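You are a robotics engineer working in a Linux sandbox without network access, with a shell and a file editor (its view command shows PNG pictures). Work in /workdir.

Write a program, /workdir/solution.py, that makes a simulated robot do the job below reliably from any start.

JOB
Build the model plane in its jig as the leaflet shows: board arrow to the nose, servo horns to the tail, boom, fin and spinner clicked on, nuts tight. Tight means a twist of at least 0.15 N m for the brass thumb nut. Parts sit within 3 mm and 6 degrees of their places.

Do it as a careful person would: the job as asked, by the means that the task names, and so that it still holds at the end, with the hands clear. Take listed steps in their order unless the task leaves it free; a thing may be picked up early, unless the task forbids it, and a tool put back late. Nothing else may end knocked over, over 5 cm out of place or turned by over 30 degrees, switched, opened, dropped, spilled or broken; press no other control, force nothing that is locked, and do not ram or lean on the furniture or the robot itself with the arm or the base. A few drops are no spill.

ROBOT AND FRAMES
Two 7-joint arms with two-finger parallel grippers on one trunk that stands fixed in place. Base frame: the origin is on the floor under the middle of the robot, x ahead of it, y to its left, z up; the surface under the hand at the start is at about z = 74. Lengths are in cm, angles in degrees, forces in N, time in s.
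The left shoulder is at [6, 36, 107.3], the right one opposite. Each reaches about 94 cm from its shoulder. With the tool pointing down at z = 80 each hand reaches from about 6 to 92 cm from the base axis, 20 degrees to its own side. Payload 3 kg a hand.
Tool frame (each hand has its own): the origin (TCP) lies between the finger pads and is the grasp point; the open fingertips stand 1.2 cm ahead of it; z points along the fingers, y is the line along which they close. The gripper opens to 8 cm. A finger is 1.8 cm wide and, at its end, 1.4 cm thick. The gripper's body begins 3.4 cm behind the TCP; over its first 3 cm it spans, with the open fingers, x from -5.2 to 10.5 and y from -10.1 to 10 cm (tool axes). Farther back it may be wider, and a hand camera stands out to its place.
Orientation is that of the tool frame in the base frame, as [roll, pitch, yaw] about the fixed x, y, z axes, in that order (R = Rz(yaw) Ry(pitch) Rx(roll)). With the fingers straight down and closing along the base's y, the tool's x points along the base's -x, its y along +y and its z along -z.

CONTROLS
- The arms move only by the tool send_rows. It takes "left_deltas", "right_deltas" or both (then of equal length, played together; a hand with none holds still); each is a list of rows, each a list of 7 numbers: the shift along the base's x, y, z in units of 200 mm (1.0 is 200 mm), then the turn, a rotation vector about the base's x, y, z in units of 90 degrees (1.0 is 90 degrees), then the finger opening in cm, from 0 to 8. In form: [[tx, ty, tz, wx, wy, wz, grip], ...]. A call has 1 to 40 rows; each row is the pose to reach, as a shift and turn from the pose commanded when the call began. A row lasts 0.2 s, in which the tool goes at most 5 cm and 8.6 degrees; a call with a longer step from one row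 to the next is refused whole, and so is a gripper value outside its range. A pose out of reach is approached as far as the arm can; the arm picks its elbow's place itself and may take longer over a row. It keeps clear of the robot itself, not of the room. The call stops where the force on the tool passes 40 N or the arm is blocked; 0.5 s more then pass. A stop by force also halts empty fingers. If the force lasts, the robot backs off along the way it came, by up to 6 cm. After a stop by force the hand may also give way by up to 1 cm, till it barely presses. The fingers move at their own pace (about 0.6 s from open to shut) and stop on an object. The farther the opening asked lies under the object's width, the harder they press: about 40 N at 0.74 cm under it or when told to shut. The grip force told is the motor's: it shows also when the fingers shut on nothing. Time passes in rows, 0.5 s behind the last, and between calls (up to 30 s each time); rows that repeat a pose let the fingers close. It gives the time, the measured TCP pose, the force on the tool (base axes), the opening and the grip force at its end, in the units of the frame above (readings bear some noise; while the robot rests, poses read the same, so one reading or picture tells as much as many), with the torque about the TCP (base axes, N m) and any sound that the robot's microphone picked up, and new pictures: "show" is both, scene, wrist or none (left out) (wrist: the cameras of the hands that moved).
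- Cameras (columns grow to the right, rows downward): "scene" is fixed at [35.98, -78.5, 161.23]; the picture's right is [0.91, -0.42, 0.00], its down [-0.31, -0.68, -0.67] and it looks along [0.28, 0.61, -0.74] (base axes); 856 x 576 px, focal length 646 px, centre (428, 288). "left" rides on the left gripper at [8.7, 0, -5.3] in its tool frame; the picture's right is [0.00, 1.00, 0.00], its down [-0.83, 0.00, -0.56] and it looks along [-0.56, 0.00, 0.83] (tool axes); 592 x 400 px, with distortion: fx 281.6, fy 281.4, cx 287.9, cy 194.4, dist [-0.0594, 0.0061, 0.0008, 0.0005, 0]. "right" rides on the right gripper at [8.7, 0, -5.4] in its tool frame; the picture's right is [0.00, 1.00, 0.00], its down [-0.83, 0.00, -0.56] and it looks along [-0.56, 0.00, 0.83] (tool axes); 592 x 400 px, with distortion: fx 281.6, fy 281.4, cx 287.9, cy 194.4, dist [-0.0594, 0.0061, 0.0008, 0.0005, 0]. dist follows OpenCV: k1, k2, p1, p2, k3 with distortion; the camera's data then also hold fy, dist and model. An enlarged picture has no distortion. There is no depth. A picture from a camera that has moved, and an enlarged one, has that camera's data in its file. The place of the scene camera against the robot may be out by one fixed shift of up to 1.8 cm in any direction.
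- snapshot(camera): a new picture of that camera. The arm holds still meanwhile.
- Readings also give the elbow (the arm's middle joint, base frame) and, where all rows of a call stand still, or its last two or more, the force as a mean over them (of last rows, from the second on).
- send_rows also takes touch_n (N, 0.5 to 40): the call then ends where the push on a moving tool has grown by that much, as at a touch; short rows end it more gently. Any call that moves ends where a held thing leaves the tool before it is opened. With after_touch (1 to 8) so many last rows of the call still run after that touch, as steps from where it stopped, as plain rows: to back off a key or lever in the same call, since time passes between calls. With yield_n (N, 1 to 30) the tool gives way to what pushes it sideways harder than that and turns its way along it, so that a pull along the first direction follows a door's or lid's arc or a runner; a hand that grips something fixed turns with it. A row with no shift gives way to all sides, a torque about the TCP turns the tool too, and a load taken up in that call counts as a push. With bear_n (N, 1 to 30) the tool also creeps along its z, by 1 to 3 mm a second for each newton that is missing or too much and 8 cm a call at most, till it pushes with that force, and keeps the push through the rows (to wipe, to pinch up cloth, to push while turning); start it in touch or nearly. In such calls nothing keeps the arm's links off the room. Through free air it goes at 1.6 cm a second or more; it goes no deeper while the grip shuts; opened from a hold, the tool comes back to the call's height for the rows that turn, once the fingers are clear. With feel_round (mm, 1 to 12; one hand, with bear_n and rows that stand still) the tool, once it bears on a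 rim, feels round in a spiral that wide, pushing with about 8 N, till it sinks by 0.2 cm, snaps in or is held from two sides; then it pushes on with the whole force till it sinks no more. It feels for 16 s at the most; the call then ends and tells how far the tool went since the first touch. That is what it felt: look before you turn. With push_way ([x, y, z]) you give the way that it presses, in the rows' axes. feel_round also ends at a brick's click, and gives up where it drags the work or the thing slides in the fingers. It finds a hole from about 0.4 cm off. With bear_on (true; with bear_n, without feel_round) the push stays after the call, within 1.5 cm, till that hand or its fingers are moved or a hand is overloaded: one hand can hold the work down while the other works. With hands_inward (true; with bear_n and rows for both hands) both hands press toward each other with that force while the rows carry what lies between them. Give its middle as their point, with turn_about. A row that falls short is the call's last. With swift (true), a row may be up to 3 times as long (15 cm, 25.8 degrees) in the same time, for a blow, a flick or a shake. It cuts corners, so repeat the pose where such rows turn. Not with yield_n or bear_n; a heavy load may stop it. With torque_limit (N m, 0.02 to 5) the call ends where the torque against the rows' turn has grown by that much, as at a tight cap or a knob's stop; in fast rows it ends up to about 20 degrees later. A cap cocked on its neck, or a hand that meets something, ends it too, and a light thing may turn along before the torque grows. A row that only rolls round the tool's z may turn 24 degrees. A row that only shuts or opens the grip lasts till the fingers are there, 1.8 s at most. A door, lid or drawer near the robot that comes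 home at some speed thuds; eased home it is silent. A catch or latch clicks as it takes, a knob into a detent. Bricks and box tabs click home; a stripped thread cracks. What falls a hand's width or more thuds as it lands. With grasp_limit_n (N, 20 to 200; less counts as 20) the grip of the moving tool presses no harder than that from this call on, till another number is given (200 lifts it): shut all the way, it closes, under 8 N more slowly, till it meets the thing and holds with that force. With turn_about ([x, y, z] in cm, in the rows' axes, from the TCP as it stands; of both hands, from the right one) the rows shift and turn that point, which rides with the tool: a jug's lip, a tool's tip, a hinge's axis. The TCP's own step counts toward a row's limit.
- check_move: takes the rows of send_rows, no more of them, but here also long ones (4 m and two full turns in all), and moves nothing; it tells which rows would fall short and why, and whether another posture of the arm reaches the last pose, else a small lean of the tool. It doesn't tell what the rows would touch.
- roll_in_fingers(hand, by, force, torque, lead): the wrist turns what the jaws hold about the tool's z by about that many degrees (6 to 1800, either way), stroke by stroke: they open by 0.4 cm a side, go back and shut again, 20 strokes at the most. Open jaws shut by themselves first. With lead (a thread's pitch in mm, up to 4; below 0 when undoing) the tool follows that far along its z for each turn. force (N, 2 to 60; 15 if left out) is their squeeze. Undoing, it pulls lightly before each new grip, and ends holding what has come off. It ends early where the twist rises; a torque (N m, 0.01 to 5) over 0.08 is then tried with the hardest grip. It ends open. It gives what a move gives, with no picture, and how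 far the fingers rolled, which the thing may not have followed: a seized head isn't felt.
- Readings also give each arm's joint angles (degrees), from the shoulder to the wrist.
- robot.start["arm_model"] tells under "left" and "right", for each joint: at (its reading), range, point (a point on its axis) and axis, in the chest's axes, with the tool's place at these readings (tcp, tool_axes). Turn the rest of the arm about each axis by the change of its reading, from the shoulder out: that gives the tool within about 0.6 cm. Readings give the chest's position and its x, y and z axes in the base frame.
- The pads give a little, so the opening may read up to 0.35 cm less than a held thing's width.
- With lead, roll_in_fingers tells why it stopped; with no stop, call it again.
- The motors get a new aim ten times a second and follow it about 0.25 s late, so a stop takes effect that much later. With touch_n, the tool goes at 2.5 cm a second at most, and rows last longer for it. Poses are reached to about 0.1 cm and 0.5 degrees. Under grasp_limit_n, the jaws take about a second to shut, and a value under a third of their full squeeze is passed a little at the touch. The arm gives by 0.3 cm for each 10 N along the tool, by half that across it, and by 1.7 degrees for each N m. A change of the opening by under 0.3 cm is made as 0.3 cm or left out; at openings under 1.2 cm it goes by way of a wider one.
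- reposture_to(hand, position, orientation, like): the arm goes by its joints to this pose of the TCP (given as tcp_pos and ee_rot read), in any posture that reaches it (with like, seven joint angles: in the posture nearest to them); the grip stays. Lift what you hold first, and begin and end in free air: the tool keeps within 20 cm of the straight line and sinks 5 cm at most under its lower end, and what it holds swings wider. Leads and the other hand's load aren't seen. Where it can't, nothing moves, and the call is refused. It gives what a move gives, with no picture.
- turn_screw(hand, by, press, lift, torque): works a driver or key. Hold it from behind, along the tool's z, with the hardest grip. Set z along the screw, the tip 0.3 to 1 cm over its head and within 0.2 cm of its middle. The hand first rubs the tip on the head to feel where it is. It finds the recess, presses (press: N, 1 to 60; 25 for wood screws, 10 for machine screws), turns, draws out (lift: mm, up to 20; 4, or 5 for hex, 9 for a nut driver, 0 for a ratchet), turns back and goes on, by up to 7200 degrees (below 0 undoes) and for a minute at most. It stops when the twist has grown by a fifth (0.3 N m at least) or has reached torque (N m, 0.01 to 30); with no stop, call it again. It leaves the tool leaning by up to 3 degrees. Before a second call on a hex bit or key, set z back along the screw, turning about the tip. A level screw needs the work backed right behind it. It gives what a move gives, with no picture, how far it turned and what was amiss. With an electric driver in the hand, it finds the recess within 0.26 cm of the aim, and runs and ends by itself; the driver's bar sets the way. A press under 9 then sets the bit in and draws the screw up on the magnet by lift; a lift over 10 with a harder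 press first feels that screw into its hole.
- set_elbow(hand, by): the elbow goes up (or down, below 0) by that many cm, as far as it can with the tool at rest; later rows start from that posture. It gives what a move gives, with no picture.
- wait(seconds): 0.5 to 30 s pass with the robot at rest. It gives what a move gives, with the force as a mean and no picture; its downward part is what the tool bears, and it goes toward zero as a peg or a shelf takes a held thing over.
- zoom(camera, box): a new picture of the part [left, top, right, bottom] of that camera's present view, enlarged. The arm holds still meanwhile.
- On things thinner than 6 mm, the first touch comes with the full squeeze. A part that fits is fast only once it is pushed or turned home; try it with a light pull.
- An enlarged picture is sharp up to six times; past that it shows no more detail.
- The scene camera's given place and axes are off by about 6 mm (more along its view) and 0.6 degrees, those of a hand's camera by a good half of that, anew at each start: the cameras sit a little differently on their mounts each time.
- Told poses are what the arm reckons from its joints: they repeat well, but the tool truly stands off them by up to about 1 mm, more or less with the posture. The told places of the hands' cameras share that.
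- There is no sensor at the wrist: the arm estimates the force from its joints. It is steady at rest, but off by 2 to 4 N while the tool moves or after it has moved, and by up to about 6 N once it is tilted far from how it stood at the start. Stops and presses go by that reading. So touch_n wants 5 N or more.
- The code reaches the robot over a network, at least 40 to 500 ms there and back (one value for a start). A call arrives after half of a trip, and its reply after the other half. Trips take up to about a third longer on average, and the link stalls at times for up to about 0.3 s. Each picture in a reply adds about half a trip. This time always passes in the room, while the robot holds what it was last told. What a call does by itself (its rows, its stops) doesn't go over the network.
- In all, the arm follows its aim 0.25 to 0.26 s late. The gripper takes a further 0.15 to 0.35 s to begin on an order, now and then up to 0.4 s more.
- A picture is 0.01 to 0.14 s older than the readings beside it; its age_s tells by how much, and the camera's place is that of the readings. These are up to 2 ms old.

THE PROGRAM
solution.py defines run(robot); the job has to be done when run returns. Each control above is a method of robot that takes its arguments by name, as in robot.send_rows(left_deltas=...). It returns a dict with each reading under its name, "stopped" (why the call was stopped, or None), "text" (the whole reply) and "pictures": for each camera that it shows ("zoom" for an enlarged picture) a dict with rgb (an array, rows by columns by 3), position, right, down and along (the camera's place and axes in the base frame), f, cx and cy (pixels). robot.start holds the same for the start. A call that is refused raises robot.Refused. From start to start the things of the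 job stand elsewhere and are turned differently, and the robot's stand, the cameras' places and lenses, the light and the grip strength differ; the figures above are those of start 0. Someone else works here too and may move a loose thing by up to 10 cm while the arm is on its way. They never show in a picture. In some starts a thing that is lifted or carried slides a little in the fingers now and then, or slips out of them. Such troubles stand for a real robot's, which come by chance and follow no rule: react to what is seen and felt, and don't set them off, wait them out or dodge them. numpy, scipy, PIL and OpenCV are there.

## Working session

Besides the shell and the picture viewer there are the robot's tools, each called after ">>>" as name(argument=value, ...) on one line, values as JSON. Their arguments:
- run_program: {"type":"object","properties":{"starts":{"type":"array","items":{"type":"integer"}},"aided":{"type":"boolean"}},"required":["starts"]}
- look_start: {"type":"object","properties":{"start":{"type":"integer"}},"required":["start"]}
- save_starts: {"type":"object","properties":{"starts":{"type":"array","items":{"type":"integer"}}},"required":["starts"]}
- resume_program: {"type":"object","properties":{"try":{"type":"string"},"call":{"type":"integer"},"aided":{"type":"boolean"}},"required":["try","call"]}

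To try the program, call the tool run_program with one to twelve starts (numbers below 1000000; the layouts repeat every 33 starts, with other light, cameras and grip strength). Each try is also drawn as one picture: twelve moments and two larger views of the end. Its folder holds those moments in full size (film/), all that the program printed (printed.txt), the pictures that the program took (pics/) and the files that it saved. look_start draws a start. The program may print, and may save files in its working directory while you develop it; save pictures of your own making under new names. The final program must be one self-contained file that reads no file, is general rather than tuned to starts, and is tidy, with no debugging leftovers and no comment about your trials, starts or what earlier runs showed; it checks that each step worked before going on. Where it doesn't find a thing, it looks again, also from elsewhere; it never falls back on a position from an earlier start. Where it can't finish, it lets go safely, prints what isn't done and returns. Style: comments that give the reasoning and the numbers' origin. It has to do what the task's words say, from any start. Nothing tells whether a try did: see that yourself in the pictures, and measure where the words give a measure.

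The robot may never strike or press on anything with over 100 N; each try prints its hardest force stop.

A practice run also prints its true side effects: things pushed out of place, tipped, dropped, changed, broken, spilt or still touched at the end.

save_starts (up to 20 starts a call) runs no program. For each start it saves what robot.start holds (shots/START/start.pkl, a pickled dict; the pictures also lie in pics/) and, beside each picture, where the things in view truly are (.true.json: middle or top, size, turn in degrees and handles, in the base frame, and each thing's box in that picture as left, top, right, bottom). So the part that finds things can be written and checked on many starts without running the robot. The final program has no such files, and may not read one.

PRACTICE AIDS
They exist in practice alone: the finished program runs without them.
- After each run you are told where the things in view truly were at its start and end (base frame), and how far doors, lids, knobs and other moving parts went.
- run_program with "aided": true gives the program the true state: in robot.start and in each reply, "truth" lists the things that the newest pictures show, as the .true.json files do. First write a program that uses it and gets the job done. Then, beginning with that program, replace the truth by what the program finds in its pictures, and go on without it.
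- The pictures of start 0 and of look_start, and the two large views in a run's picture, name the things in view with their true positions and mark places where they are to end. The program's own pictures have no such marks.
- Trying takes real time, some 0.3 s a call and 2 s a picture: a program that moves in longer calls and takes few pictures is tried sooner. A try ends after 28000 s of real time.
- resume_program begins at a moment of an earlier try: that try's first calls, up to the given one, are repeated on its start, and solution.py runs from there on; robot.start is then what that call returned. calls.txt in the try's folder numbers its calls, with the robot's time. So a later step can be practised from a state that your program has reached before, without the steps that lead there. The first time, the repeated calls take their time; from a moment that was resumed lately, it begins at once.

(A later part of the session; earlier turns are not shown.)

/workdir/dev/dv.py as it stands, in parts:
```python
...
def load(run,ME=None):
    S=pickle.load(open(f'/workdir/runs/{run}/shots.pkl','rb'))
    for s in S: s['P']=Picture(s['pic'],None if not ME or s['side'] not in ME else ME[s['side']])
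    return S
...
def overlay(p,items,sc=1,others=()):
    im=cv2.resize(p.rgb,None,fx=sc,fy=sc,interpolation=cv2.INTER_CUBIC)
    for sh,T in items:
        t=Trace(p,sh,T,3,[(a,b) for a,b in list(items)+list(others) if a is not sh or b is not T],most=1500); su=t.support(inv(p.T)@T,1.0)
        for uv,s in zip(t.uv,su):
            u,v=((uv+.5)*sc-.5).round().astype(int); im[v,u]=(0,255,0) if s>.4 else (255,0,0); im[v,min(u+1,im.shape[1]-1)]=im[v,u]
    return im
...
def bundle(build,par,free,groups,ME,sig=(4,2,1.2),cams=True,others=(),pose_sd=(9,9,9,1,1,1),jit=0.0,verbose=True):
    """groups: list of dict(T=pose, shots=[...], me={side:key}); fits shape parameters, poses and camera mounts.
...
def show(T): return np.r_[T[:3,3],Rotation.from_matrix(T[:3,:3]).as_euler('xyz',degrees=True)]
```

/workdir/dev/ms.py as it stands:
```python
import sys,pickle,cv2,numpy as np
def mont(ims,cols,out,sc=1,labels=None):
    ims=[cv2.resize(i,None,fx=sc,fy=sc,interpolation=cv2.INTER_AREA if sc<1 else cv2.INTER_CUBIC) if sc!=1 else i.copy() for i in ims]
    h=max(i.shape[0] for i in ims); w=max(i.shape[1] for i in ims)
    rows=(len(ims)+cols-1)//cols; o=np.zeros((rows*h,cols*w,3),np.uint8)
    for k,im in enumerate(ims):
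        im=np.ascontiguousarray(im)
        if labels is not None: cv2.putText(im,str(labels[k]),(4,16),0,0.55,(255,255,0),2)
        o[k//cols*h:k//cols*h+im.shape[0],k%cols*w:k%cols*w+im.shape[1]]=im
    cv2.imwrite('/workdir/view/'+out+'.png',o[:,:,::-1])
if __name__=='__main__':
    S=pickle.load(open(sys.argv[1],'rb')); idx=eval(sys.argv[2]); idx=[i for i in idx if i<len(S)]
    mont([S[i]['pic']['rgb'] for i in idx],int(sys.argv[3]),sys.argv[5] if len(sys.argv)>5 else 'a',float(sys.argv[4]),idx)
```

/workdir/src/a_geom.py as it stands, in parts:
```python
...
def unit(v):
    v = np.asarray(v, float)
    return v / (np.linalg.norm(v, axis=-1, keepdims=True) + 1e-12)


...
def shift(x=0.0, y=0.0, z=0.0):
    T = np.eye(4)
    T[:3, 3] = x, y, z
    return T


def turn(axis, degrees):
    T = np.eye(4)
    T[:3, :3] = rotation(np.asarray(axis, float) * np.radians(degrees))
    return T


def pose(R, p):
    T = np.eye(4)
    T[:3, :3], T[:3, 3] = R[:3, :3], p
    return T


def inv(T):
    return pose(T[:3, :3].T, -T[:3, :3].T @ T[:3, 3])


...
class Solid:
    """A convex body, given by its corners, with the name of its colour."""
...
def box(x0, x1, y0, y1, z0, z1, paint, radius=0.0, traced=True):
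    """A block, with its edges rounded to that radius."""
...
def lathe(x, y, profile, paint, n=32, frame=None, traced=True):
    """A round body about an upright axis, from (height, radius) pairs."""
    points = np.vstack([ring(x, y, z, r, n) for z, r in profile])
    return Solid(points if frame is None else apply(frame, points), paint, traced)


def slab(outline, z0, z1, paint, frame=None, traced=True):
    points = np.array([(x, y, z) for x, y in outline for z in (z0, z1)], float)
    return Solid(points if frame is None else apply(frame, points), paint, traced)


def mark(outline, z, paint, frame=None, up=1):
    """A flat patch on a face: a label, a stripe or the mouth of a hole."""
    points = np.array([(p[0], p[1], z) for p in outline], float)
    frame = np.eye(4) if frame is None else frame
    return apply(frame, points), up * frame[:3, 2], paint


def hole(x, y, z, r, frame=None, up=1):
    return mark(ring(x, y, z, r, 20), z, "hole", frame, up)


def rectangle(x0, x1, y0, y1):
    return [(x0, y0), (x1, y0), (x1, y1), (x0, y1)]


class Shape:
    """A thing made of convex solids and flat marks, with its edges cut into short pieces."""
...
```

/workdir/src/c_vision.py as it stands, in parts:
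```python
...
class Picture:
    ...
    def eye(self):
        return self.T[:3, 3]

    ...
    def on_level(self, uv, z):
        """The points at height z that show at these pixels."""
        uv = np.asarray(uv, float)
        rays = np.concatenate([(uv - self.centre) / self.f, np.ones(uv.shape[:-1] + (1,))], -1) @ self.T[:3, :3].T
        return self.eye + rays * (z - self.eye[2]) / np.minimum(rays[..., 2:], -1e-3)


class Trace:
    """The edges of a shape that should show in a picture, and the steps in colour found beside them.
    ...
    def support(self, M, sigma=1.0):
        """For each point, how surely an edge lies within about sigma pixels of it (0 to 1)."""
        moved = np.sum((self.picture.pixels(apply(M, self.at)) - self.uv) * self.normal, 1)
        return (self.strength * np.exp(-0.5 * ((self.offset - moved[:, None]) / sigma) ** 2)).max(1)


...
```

View /workdir/view/a.png

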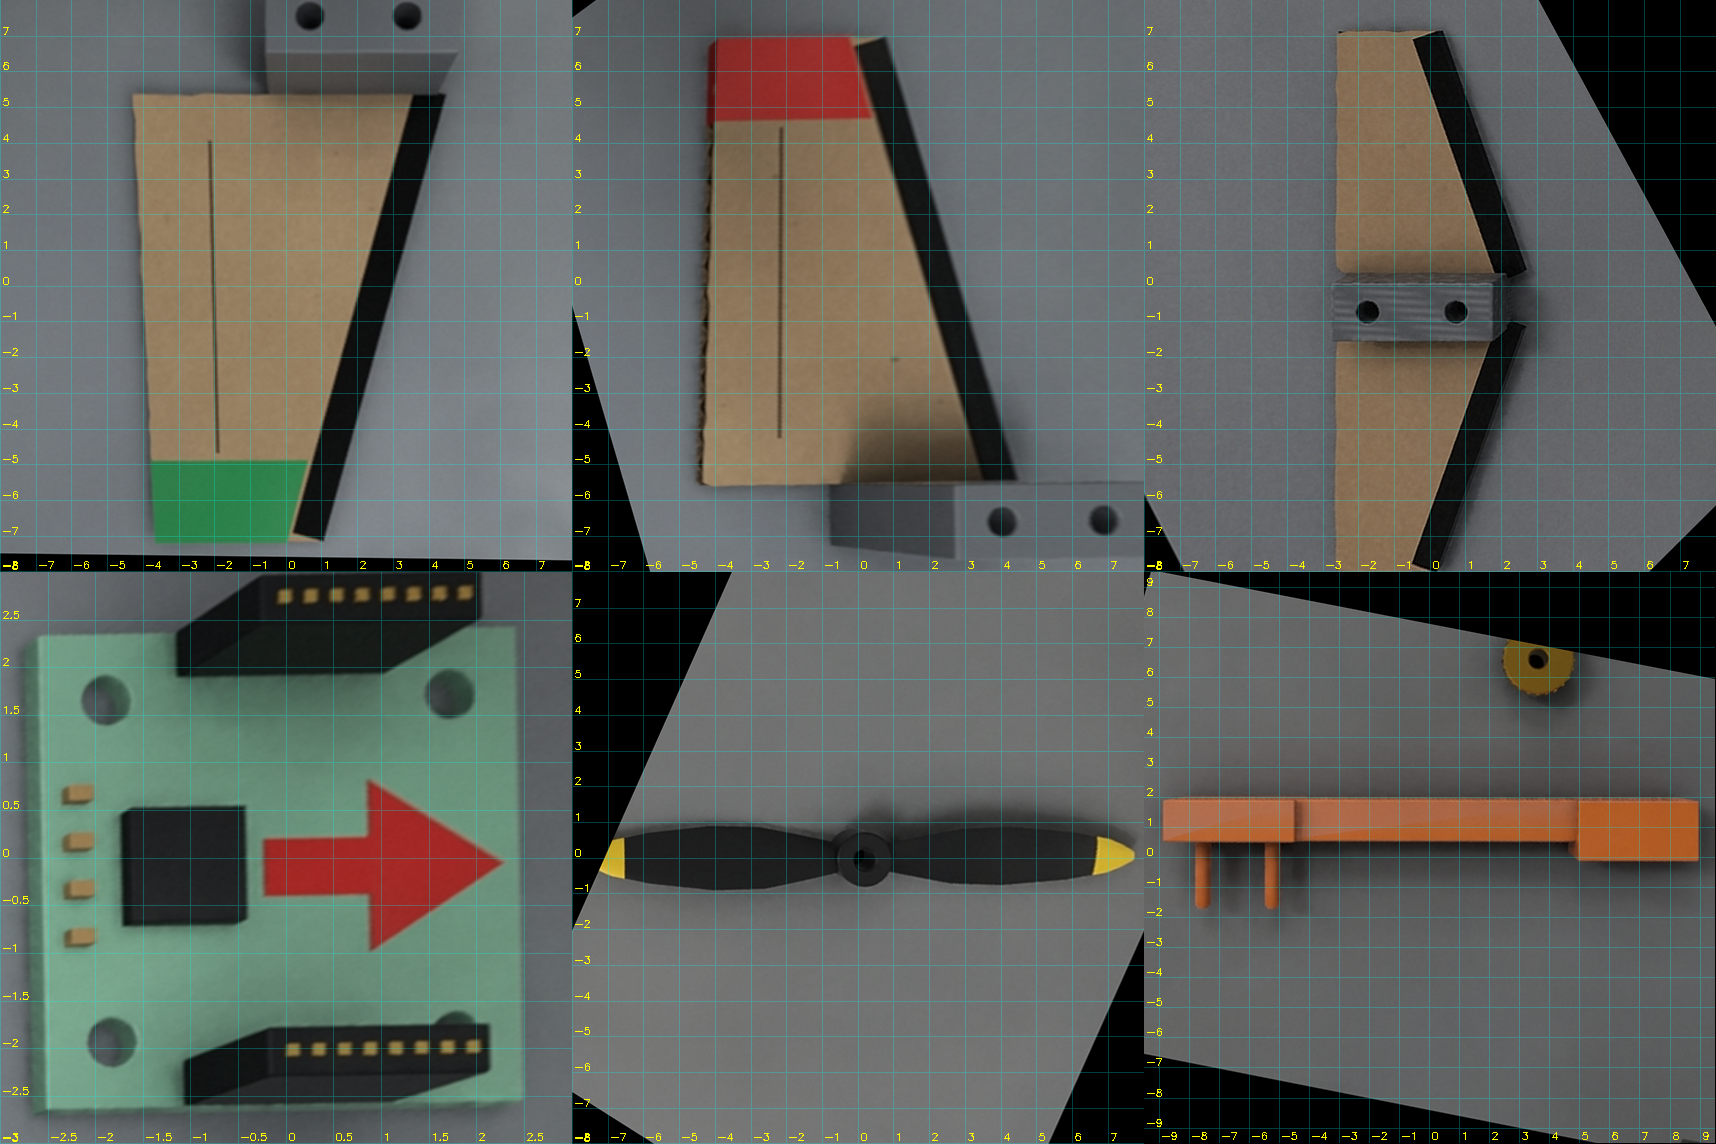

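```bash
cd /workdir && cat > dev/m8.py <<'EOF'
exec(open('/workdir/dev/dv.py').read())
C=pickle.load(open('/workdir/dev/cal1011.pkl','rb'))
ME={'r11':C['009_start11'][1]['right'],'l10':C['009_start10'][1]['left'],'l11':np.eye(4)}
if os.path.exists('/workdir/dev/l11.pkl'): ME['l11']=pickle.load(open('/workdir/dev/l11.pkl','rb'))
S1=load('009_start11',{'right':ME['r11'],'left':ME['l11']}); S0=load('009_start10',{'left':ME['l10']})
P=lambda x,y,a:shift(x,y,74)@turn(Z,a)
class N:
    def __init__(s,p): s.__dict__.update(p)
M={}
def model(name,T,shots,me,**par):
    def d(f): M[name]=dict(T=T,shots=shots,me=me,par=par,build=lambda p:f(N(p))); return f
    return d
tag=lambda S,t:[s for s in S if s['tag']==t]
m1={'right':'r11','left':'l11'}; m0={'left':'l10'}
@model('battery',P(63.7,32.2,72),tag(S1,'battery'),m1,a=3.1,b=1.5,h=2.2,r=.25,la=2.3,lb=1.1,lm=.3)
def _(p): return Shape([box(-p.a,p.a,-p.b,p.b,0,p.h,'y',p.r)],[mark(rectangle(-p.la,p.la,-p.lb,p.lb),p.h,'w')])
@model('receiver',P(53.1,4.6,4),tag(S1,'receiver'),m1,a=1.1,b=2,h=1.8,r=.15)
def _(p): return Shape([box(-p.a,p.a,-p.b,p.b,0,p.h,'y',p.r)])
def wing(p,s):
    return Shape([box(-p.a,p.a,-p.b,p.b,0,p.h,'g'),slab([(p.t0,s*p.b),(p.l0,s*p.b),(p.l1,s*p.sp),(p.t1,s*p.sp)],0,p.th,'c')],
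     [hole(x,0,p.h,p.hr) for x in (-p.hx,p.hx)]+[mark([(p.l0-p.w,s*p.b),(p.l0,s*p.b),(p.l1,s*p.sp),(p.l1-p.w,s*(p.sp-.2))],p.th,'k'),mark([(p.t1,s*p.tip),(p.k1,s*p.tip),(p.l1-p.w-.1,s*p.sp),(p.t1,s*p.sp)],p.th,'r'),mark(rectangle(p.lx-.02,p.lx+.02,s*2.2,s*11),p.th,'k')],step=.12)
wp=dict(a=2.4,b=.9,h=3.,t0=-6.4,l0=2.4,l1=-1.3,t1=-6.,sp=13.5,th=.35,hr=.35,hx=1.2,w=.9,tip=11.1,k1=-1.7,lx=-4.2)
model('rwing',P(77.1,-36.9,-16)@shift(2,-6.3,0),tag(S1,'rwing'),m1,**wp)(lambda p:wing(p,1))
model('gwing',P(45.6,-41.5,-69)@shift(2,6.3,0),tag(S1,'gwing'),m1,**wp)(lambda p:wing(p,-1))
@model('tailplane',P(49.8,46.7,111)@shift(-.5,-.3,0),tag(S1,'tailplane'),m1,a=2.2,b=.8,h=1.2,t0=-2.2,l0=3.1,l1=.7,t1=-2.2,sp=7.6,th=.35,hr=.3,hx=1.2,w=.9)
def _(p): return Shape([box(-p.a,p.a,-p.b,p.b,0,p.h,'g')]+[slab([(p.t0,s*p.b),(p.l0,s*p.b),(p.l1,s*p.sp),(p.t1,s*p.sp)],0,p.th,'c') for s in (-1,1)],
     [hole(x,0,p.h,p.hr) for x in (-p.hx,p.hx)]+[mark([(p.l0-p.w,s*p.b),(p.l0,s*p.b),(p.l1,s*p.sp),(p.l1-p.w,s*(p.sp-.25))],p.th,'k') for s in (-1,1)],step=.12)
@model('board',P(75.6,-18.3,46),tag(S1,'board')[:4],m1,a=2.5,t=.2,hx=1.8,hr=.25,c0=-1.05,c1=1.05,ci=2.,co=2.5,ch=1.1,k0=-1.7,k1=-.5,kw=.6,kh=.35,a0=-.2,a1=.9,a2=2.3,aw=.3,ah=.9)
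def _(p): return Shape([box(-p.a,p.a,-p.a,p.a,0,p.t,'g'),box(p.k0,p.k1,-p.kw,p.kw,p.t,p.kh,'k')]+[box(p.c0,p.c1,s*p.ci,s*p.co,p.t,p.ch,'k') for s in (-1,1)],
   [hole(x,y,p.t,p.hr) for x in (-p.hx,p.hx) for y in (-p.hx,p.hx)]+[mark([(p.a0,-p.aw),(p.a1,-p.aw),(p.a1,-p.ah),(p.a2,0),(p.a1,p.ah),(p.a1,p.aw),(p.a0,p.aw)],p.t,'r')])
@model('motor',P(40.7,-2.7,160),tag(S1,'motor'),m1,a=1.9,t=.3,r=1.4,h1=2.3,h2=2.55,r2=1.15,cr=.6,ch=2.9,sr=.25,sh=5.5)
def _(p): return Shape([box(-p.a,p.a,-p.a,p.a,0,p.t,'k'),lathe(0,0,[(p.t,p.r),(p.h1,p.r),(p.h2,p.r2)],'r'),lathe(0,0,[(p.h2,p.cr),(p.ch,p.cr)],'s'),lathe(0,0,[(p.ch,p.sr),(p.sh-.15,p.sr),(p.sh,p.sr-.1)],'s',16)])
@model('spacer',P(45.5,-27,0),tag(S1,'spacer'),m1,r=.6,h=1.3,hr=.25,c=.06)
def _(p): return Shape([lathe(0,0,[(0,p.r),(p.h,p.r)],'b')],[hole(0,0,p.h,p.hr)],step=.04)
@model('servo',P(43.9,25.4,-178)@shift(.3,0,0),tag(S1,'servo'),m1,a=1.4,b=.65,h=2.5,fa=1.95,fb=.6,f0=1.8,f1=2.0,gx=-.7,gr=.62,gh=2.9,sx=.1,sr=.3,sh=2.85,ur=.42,uh=3.6,w=.25,he=-2.5,h0=3.35,h1=3.55)
def _(p): return Shape([box(-p.a,p.a,-p.b,p.b,0,p.h,'g'),box(-p.fa,p.fa,-p.fb,p.fb,p.f0,p.f1,'g'),lathe(p.gx,0,[(p.h,p.gr),(p.gh,p.gr)],'g'),lathe(p.sx,0,[(p.h,p.sr),(p.sh,p.sr)],'g'),lathe(p.gx,0,[(p.gh,p.ur),(p.uh,p.ur)],'w'),box(p.he,p.gx,-p.w,p.w,p.h0,p.h1,'w')],step=.06)
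@model('boom',P(39.9,27.8,101)@shift(6.9,1.9,1)@turn(X,90),tag(S0,'boom'),m0,a=2.,b=1.,h=2.,w=.7,bh=1.4,t1=-11.4,t0=-15.8,tb=1.,th=1.4,p1=-12.2,p0=-14.6,pr=.25,ph=3.8,hx=1.,hr=.33)
def _(p): return Shape([box(-p.a,p.a,-p.b,p.b,0,p.h,'o'),box(p.t1,-p.a,-p.w,p.w,0,p.bh,'o'),box(p.t0,p.t1,-p.tb,p.tb,0,p.th,'o')]+[lathe(x,0,[(p.th,p.pr),(p.ph-.15,p.pr),(p.ph,p.pr-.1)],'o',16) for x in (p.p0,p.p1)],[hole(x,0,p.h,p.hr) for x in (-p.hx,p.hx)],step=.1)
@model('bridge',P(73.2,19.7,-170),tag(S0,'bridge')[:4],m0,a=1.3,b=6.7,h=.8,hy=5.5,hr=.35)
def _(p): return Shape([box(-p.a,p.a,-p.b,p.b,0,p.h,'o')],[hole(0,y,p.h,p.hr) for y in (-p.hy,p.hy)])
BX=[.7,1.6,2.8,4,5.3,6.5,7.1,7.6]
@model('prop',P(79,40.1,24),tag(S0,'prop'),m0,r=.75,h=1.,hr=.28,z=.5,**{f'w{i}':w for i,w in enumerate([.33,.55,.8,.85,.77,.52,.33,.08])},**{f'v{i}':-.01 for i in range(8)})
def _(p):
    o=[lathe(0,0,[(0,p.r),(p.h,p.r)],'k')]; d=p.__dict__
    for s in (-1,1):
        for i in range(7): o.append(Solid([(s*BX[j],s*e*d[f'w{j}'],p.z+e*d[f'v{j}']+t) for j in (i,i+1) for e in (-1,1) for t in (-.03,.03)],'k'))
    return Shape(o,[hole(0,0,p.h,p.hr)])
def at(S,i,u,v,z): return S[i]['P'].on_level((u,v),z)
c=at(S1,60,158,152,75.3)
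@model('nut',P(c[0],c[1],0),tag(S1,'nut'),m1,r=1.2,h=1.3,hr=.33)
def _(p): return Shape([lathe(0,0,[(0,p.r),(p.h,p.r)],'b')],[hole(0,0,p.h,p.hr)],step=.04)
a=at(S1,16,535,143,75.15); b=at(S1,16,338,65,75.15); d=unit(b-a)
@model('spinner',pose(np.array([Z,np.cross(d,Z),d]).T,a),tag(S1,'spinner'),m1,r=1.15,h0=1.2,r1=1.08,r2=.9,r3=.62,r4=.3,h=3.,hr=.3)
def _(p): return Shape([lathe(0,0,[(0,p.r),(p.h0,p.r),(1.7,p.r1),(2.2,p.r2),(2.6,p.r3),(2.9,p.r4),(p.h,.05)],'w')],[hole(0,0,0,p.hr,up=-1)],step=.05)
a=at(S1,24,292,312,75.8); b=at(S1,24,461,296,75.8); ex=unit(a-b); ez=np.cross(Z,ex); 
if ez@(at(S1,24,420,0,75)-a)<0: ez=-ez
@model('fin',pose(np.array([ex,np.cross(ez,ex),ez]).T,(a+b)/2-[0,0,.9]),tag(S1,'fin'),m1,a=2.4,b=.9,h=1.5,t0=-2.3,l0=2.4,l1=-1.,t1=-2.8,sp=8.,th=.15,w=.85)
def _(p):
    R=turn(X,90)
    return Shape([box(-p.a,p.a,-p.b,p.b,0,p.h,'g'),slab([(p.t0,p.h),(p.l0,p.h),(p.l1,p.sp),(p.t1,p.sp)],-p.th,p.th,'c',R)],[mark([(p.l0-p.w,p.h),(p.l0,p.h),(p.l1,p.sp),(p.l1-p.w,p.sp-.3)],s*p.th,'k',R,s) for s in (-1,1)],step=.1)
st=pickle.load(open('/workdir/dev/parts.pkl','rb')) if os.path.exists('/workdir/dev/parts.pkl') else {}
for k,(T,par) in st.items(): M[k]['T']=T; M[k]['par'].update({a:b for a,b in par.items() if a in M[k]['par']})
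def fit(k,free='all',sig=(6,4,2.5,1.5,1.1),cams=False,**kw):
    m=M[k]; print(k); kw.setdefault('pose_sd',(9,9,9,.02,.02,1))
    bundle(m['build'],m['par'],list(m['par']) if free=='all' else free,[m],ME if not cams else CM,sig=sig,cams=cams,verbose=False,**kw)
    sh=m['build'](m['par']); su=[Trace(s['P'],sh,m['T'],3).support(inv(s['P'].T)@m['T']) for s in m['shots']]
    print('  ',show(m['T']),round(np.concatenate(su).mean(),2),{a:round(float(b),2) for a,b in m['par'].items()})
def save(): pickle.dump({k:(m['T'],m['par']) for k,m in M.items()},open('/workdir/dev/parts.pkl','wb'))
def look(names,n=2,sc=1,cols=3):
    mont([overlay(s['P'],[(M[k]['build'](M[k]['par']),M[k]['T'])]) for k in names for s in [s for s in M[k]['shots'] if 'dist' not in s['pic']][:n]],cols,'a',sc)
exec(sys.argv[1])
EOF
python3 dev/m8.py "
CM={'l11':ME['l11']}
for rep in range(2):
  for k in ('battery','receiver','tailplane'):
    fit(k,[],sig=(14,10,6,4,2.5,1.5),cams=True); print(show(CM['l11']))
ME['l11']=CM['l11']; pickle.dump(ME['l11'],open('/workdir/dev/l11.pkl','wb'))
for k in M: fit(k,[],sig=(14,10,6,4))
save(); look(['rwing','gwing','tailplane','board','motor','servo','boom','spinner','fin'],2,.75,4)"
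```

```text
battery
   [63.801 32.133 74.023 -0.152 -0.309 71.634] 0.77 {'a': 3.1, 'b': 1.5, 'h': 2.2, 'r': 0.25, 'la': 2.3, 'lb': 1.1, 'lm': 0.3}
[-0.007 -0.229 -0.195 -0.288 -0.724  0.645]
receiver
   [53.313  4.688 74.08  -0.11  -0.286  3.968] 0.71 {'a': 1.1, 'b': 2.0, 'h': 1.8, 'r': 0.15}
[-0.024 -0.204 -0.307 -0.397 -0.501  0.355]
tailplane
   [ 50.039  46.413  73.806   0.012   1.051 110.157] 0.56 {'a': 2.2, 'b': 0.8, 'h': 1.2, 't0': -2.2, 'l0': 3.1, 'l1': 0.7, 't1': -2.2, 'sp': 7.6, 'th': 0.35, 'hr': 0.3, 'hx': 1.2, 'w': 0.9}
[ 0.003  0.068 -0.096  0.624 -0.529  0.259]
battery
   [63.802 32.133 74.023 -0.152 -0.308 71.634] 0.77 {'a': 3.1, 'b': 1.5, 'h': 2.2, 'r': 0.25, 'la': 2.3, 'lb': 1.1, 'lm': 0.3}
[-0.007 -0.228 -0.195 -0.287 -0.723  0.645]
receiver
   [53.313  4.688 74.081 -0.128 -0.298  3.972] 0.71 {'a': 1.1, 'b': 2.0, 'h': 1.8, 'r': 0.15}
[-0.023 -0.207 -0.307 -0.406 -0.504  0.352]
tailplane
   [ 50.039  46.412  73.808   0.005   1.064 110.147] 0.56 {'a': 2.2, 'b': 0.8, 'h': 1.2, 't0': -2.2, 'l0': 3.1, 'l1': 0.7, 't1': -2.2, 'sp': 7.6, 'th': 0.35, 'hr': 0.3, 'hx': 1.2, 'w': 0.9}
[ 0.004  0.067 -0.099  0.617 -0.533  0.266]
battery
   [63.855 32.214 73.902 -0.423 -0.883 72.303] 0.42 {'a': 3.1, 'b': 1.5, 'h': 2.2, 'r': 0.25, 'la': 2.3, 'lb': 1.1, 'lm': 0.3}
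receiver
   [53.392  4.697 73.833 -0.354 -4.071  3.796] 0.57 {'a': 1.1, 'b': 2.0, 'h': 1.8, 'r': 0.15}
rwing
   [ 77.35  -43.649  73.985  -0.002  -0.895 -16.53 ] 0.6 {'a': 2.4, 'b': 0.9, 'h': 3.0, 't0': -6.4, 'l0': 2.4, 'l1': -1.3, 't1': -6.0, 'sp': 13.5, 'th': 0.35, 'hr': 0.35, 'hx': 1.2, 'w': 0.9, 'tip': 11.1, 'k1': -1.7, 'lx': -4.2}
gwing
   [ 52.212 -41.135  73.983   0.917   0.628 -67.711] 0.53 {'a': 2.4, 'b': 0.9, 'h': 3.0, 't0': -6.4, 'l0': 2.4, 'l1': -1.3, 't1': -6.0, 'sp': 13.5, 'th': 0.35, 'hr': 0.35, 'hx': 1.2, 'w': 0.9, 'tip': 11.1, 'k1': -1.7, 'lx': -4.2}
tailplane
   [ 50.041  46.453  73.815   0.25    1.702 110.442] 0.51 {'a': 2.2, 'b': 0.8, 'h': 1.2, 't0': -2.2, 'l0': 3.1, 'l1': 0.7, 't1': -2.2, 'sp': 7.6, 'th': 0.35, 'hr': 0.3, 'hx': 1.2, 'w': 0.9}
board
   [ 75.631 -18.394  73.954  -0.128  -0.509  45.962] 0.59 {'a': 2.5, 't': 0.2, 'hx': 1.8, 'hr': 0.25, 'c0': -1.05, 'c1': 1.05, 'ci': 2.0, 'co': 2.5, 'ch': 1.1, 'k0': -1.7, 'k1': -0.5, 'kw': 0.6, 'kh': 0.35, 'a0': -0.2, 'a1': 0.9, 'a2': 2.3, 'aw': 0.3, 'ah': 0.9}
motor
   [ 40.802  -2.882  74.452   0.859   0.654 161.05 ] 0.3 {'a': 1.9, 't': 0.3, 'r': 1.4, 'h1': 2.3, 'h2': 2.55, 'r2': 1.15, 'cr': 0.6, 'ch': 2.9, 'sr': 0.25, 'sh': 5.5}
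spacer
   [ 45.544 -27.078  73.941   1.844   0.064 -38.402] 0.55 {'r': 0.6, 'h': 1.3, 'hr': 0.25, 'c': 0.06}
servo
   [  43.834   25.396   73.989   -0.374    0.686 -177.379] 0.35 {'a': 1.4, 'b': 0.65, 'h': 2.5, 'fa': 1.95, 'fb': 0.6, 'f0': 1.8, 'f1': 2.0, 'gx': -0.7, 'gr': 0.62, 'gh': 2.9, 'sx': 0.1, 'sr': 0.3, 'sh': 2.85, 'ur': 0.42, 'uh': 3.6, 'w': 0.25, 'he': -2.5, 'h0': 3.35, 'h1': 3.55}
boom
   [ 36.699  34.195  75.02   88.802   0.096 100.949] 0.53 {'a': 2.0, 'b': 1.0, 'h': 2.0, 'w': 0.7, 'bh': 1.4, 't1': -11.4, 't0': -15.8, 'tb': 1.0, 'th': 1.4, 'p1': -12.2, 'p0': -14.6, 'pr': 0.25, 'ph': 3.8, 'hx': 1.0, 'hr': 0.33}
bridge
   [  73.093   19.7     74.044   -0.106    0.009 -170.253] 0.85 {'a': 1.3, 'b': 6.7, 'h': 0.8, 'hy': 5.5, 'hr': 0.35}
prop
   [78.978 40.175 73.958  2.935  0.068 23.772] 0.23 {'r': 0.75, 'h': 1.0, 'hr': 0.28, 'z': 0.5, 'w0': 0.33, 'w1': 0.55, 'w2': 0.8, 'w3': 0.85, 'w4': 0.77, 'w5': 0.52, 'w6': 0.33, 'w7': 0.08, 'v0': -0.01, 'v1': -0.01, 'v2': -0.01, 'v3': -0.01, 'v4': -0.01, 'v5': -0.01, 'v6': -0.01, 'v7': -0.01}
nut
   [34.825 17.137 73.898 -2.065 -0.523 -3.625] 0.35 {'r': 1.2, 'h': 1.3, 'hr': 0.33}
spinner
   [ 68.819 -50.169  75.255 105.092 -43.265 -11.662] 0.24 {'r': 1.15, 'h0': 1.2, 'r1': 1.08, 'r2': 0.9, 'r3': 0.62, 'r4': 0.3, 'h': 3.0, 'hr': 0.3}
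fin
   [ 38.561 -12.717  74.988  96.859   0.936 -61.018] 0.38 {'a': 2.4, 'b': 0.9, 'h': 1.5, 't0': -2.3, 'l0': 2.4, 'l1': -1.0, 't1': -2.8, 'sp': 8.0, 'th': 0.15, 'w': 0.85}
```

View /workdir/view/a.png

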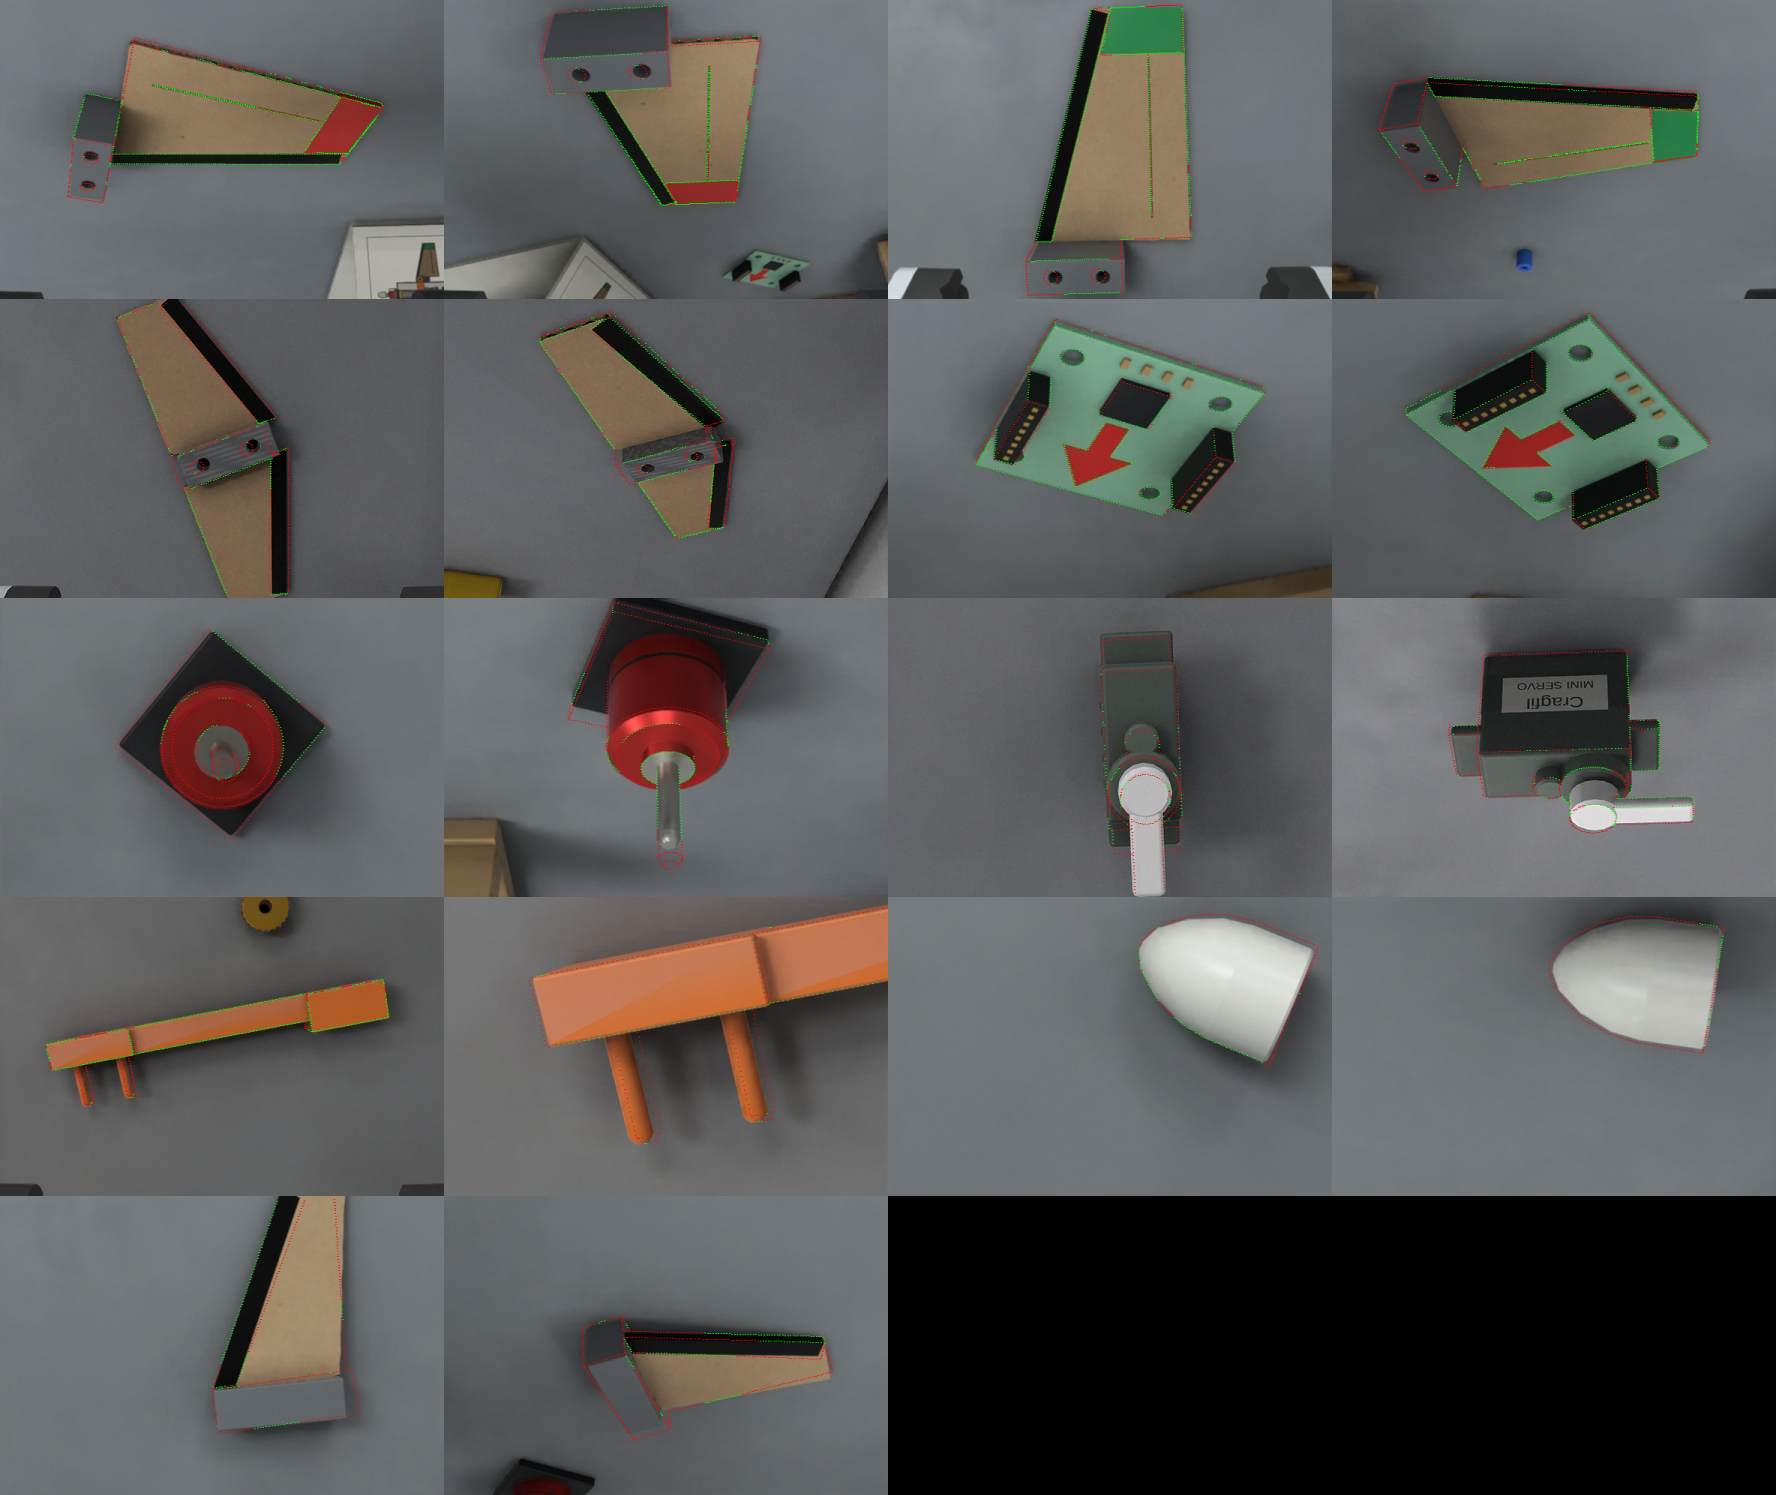

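```bash
cd /workdir && python3 dev/m8.py "
CM={'l11':ME['l11']}
from types import SimpleNamespace
def flat(k):
    e=show(M[k]['T']); M[k]['T']=P(e[0],e[1],e[5])
# joint calibration of the left camera on battery and receiver
ME['l11']=CM['l11']=nudge(np.r_[-.02,-.2,-.25,np.radians([-.35,-.55,.4])])
for k in ('receiver','battery'):
    flat(k); fit(k,[],sig=(10,6,4,2.5,1.5),cams=True,pose_sd=(9,9,.001,1e-5,1e-5,1),jit=.05); print(show(CM['l11']))
ME['l11']=CM['l11']
for k in M:
    if k not in('spinner','fin','boom'): flat(k)
M['motor']['par'].update(h1=2.75,h2=3.,ch=3.35); M['tailplane']['par'].update(a=2.05); M['fin']['par'].update(a=2.2,t1=-2.9,l1=-.8); M['servo']['par'].update(h=2.4)
M['prop']['par'].update({f'v{i}':.15 for i in range(7)})
for k in M:
    sd=(9,9,.003,1e-4,1e-4,1) if k not in('spinner','fin','boom') else (9,9,9,.1,.1,.1)
    fit(k,sig=(8,6,4,2.5,1.5,1.1),pose_sd=sd,jit=.05)
save(); look(['rwing','prop','tailplane','board','motor','servo','boom','spinner','fin','nut'],2,.75,4)"
```

```text
receiver
   [53.346  4.739 73.989  0.001 -0.001  3.629] 0.63 {'a': 1.1, 'b': 2.0, 'h': 1.8, 'r': 0.15}
[ 0.058  0.753 -0.275  2.039 -0.573  0.068]
battery
   [63.783 32.163 73.998 -0.001  0.    72.39 ] 0.78 {'a': 3.1, 'b': 1.5, 'h': 2.2, 'r': 0.25, 'la': 2.3, 'lb': 1.1, 'lm': 0.3}
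[-0.217 -0.278 -0.235 -0.332 -0.186 -0.072]
battery
   [63.813 32.125 73.923  0.035  0.079 72.355] 0.93 {'a': 3.12, 'b': 1.5, 'h': 2.23, 'r': 0.25, 'la': 2.22, 'lb': 1.11, 'lm': 0.3}
receiver
   [53.274  4.591 73.971 -0.035 -0.15   4.532] 0.62 {'a': 1.01, 'b': 1.91, 'h': 1.58, 'r': -0.07}
rwing
   [ 77.27  -43.613  74.14    0.098   0.024 -15.163] 0.81 {'a': 2.39, 'b': 0.9, 'h': 2.72, 't0': -6.18, 'l0': 2.67, 'l1': -0.87, 't1': -5.63, 'sp': 13.56, 'th': 0.02, 'hr': 0.33, 'hx': 1.24, 'w': 0.91, 'tip': 11.22, 'k1': -1.13, 'lx': -3.94}
gwing
   [ 52.187 -40.98   74.002   0.161   0.343 -68.615] 0.67 {'a': 2.38, 'b': 0.89, 'h': 2.87, 't0': -6.2, 'l0': 2.72, 'l1': -0.85, 't1': -5.72, 'sp': 13.57, 'th': 0.07, 'hr': 0.33, 'hx': 1.21, 'w': 0.96, 'tip': 11.24, 'k1': -1.2, 'lx': -3.99}
tailplane
   [ 49.911  46.706  74.135  -0.354   0.188 110.705] 0.74 {'a': 2.2, 'b': 0.79, 'h': 0.95, 't0': -2.62, 'l0': 2.7, 'l1': 0.31, 't1': -2.62, 'sp': 7.63, 'th': 0.05, 'hr': 0.3, 'hx': 1.21, 'w': 0.79}
board
   [ 75.628 -18.257  74.027  -0.064  -0.176  45.975] 0.69 {'a': 2.52, 't': 0.0, 'hx': 1.81, 'hr': 0.26, 'c0': -1.26, 'c1': 1.21, 'ci': 2.1, 'co': 2.39, 'ch': 1.01, 'k0': -1.7, 'k1': -0.42, 'kw': 0.61, 'kh': 0.03, 'a0': -0.18, 'a1': 0.93, 'a2': 2.34, 'aw': 0.3, 'ah': 0.91}
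motor
   [ 40.798  -2.826  74.016  -0.011   0.006 160.328] 0.76 {'a': 1.88, 't': 0.37, 'r': 1.4, 'h1': 2.83, 'h2': 2.77, 'r2': 1.38, 'cr': 0.6, 'ch': 3.34, 'sr': 0.25, 'sh': 5.34}
spacer
   [ 45.527 -27.099  73.986   0.037   0.014 -38.444] 0.82 {'r': 0.6, 'h': 1.22, 'hr': 0.23, 'c': 0.06}
servo
   [  43.697   25.279   73.968   -0.051    0.001 -177.445] 0.61 {'a': 1.39, 'b': 0.65, 'h': 2.64, 'fa': 1.95, 'fb': 0.64, 'f0': 1.63, 'f1': 2.07, 'gx': -0.7, 'gr': 0.36, 'gh': 3.12, 'sx': 0.1, 'sr': 0.3, 'sh': 2.93, 'ur': 0.46, 'uh': 3.56, 'w': 0.28, 'he': -2.48, 'h0': 3.62, 'h1': 3.62}
boom
   [ 36.697  34.206  75.037  89.473  -0.065 100.908] 0.8 {'a': 1.99, 'b': 0.98, 'h': 1.98, 'w': 0.69, 'bh': 1.37, 't1': -11.44, 't0': -15.79, 'tb': 0.99, 'th': 1.37, 'p1': -12.41, 'p0': -14.81, 'pr': 0.25, 'ph': 3.8, 'hx': 1.0, 'hr': 0.33}
bridge
   [  73.104   19.665   74.037   -0.011    0.011 -170.312] 0.92 {'a': 1.3, 'b': 6.71, 'h': 0.75, 'hy': 5.51, 'hr': 0.36}
prop
   [78.967 40.129 74.102  0.048 -0.293 24.305] 0.69 {'r': 0.75, 'h': 0.91, 'hr': 0.28, 'z': 0.44, 'w0': 0.41, 'w1': 0.6, 'w2': 0.82, 'w3': 0.85, 'w4': 0.74, 'w5': 0.56, 'w6': 0.41, 'w7': -0.14, 'v0': 0.18, 'v1': 0.27, 'v2': 0.34, 'v3': 0.29, 'v4': 0.21, 'v5': 0.13, 'v6': 0.07, 'v7': -0.02}
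nut
   [34.715 17.104 74.091 -0.057  0.014 -1.286] 0.76 {'r': 1.23, 'h': 0.86, 'hr': 0.34}
spinner
   [ 68.819 -50.211  75.241 101.846 -40.762  -9.482] 0.83 {'r': 1.1, 'h0': 1.16, 'r1': 1.01, 'r2': 0.8, 'r3': 0.53, 'r4': 0.14, 'h': 2.86, 'hr': 0.28}
fin
   [ 38.649 -12.913  75.003  96.748   0.323 -64.058] 0.76 {'a': 2.18, 'b': 0.88, 'h': 1.38, 't0': -2.21, 'l0': 2.2, 'l1': -0.75, 't1': -2.99, 'sp': 7.99, 'th': 0.16, 'w': 0.71}
```

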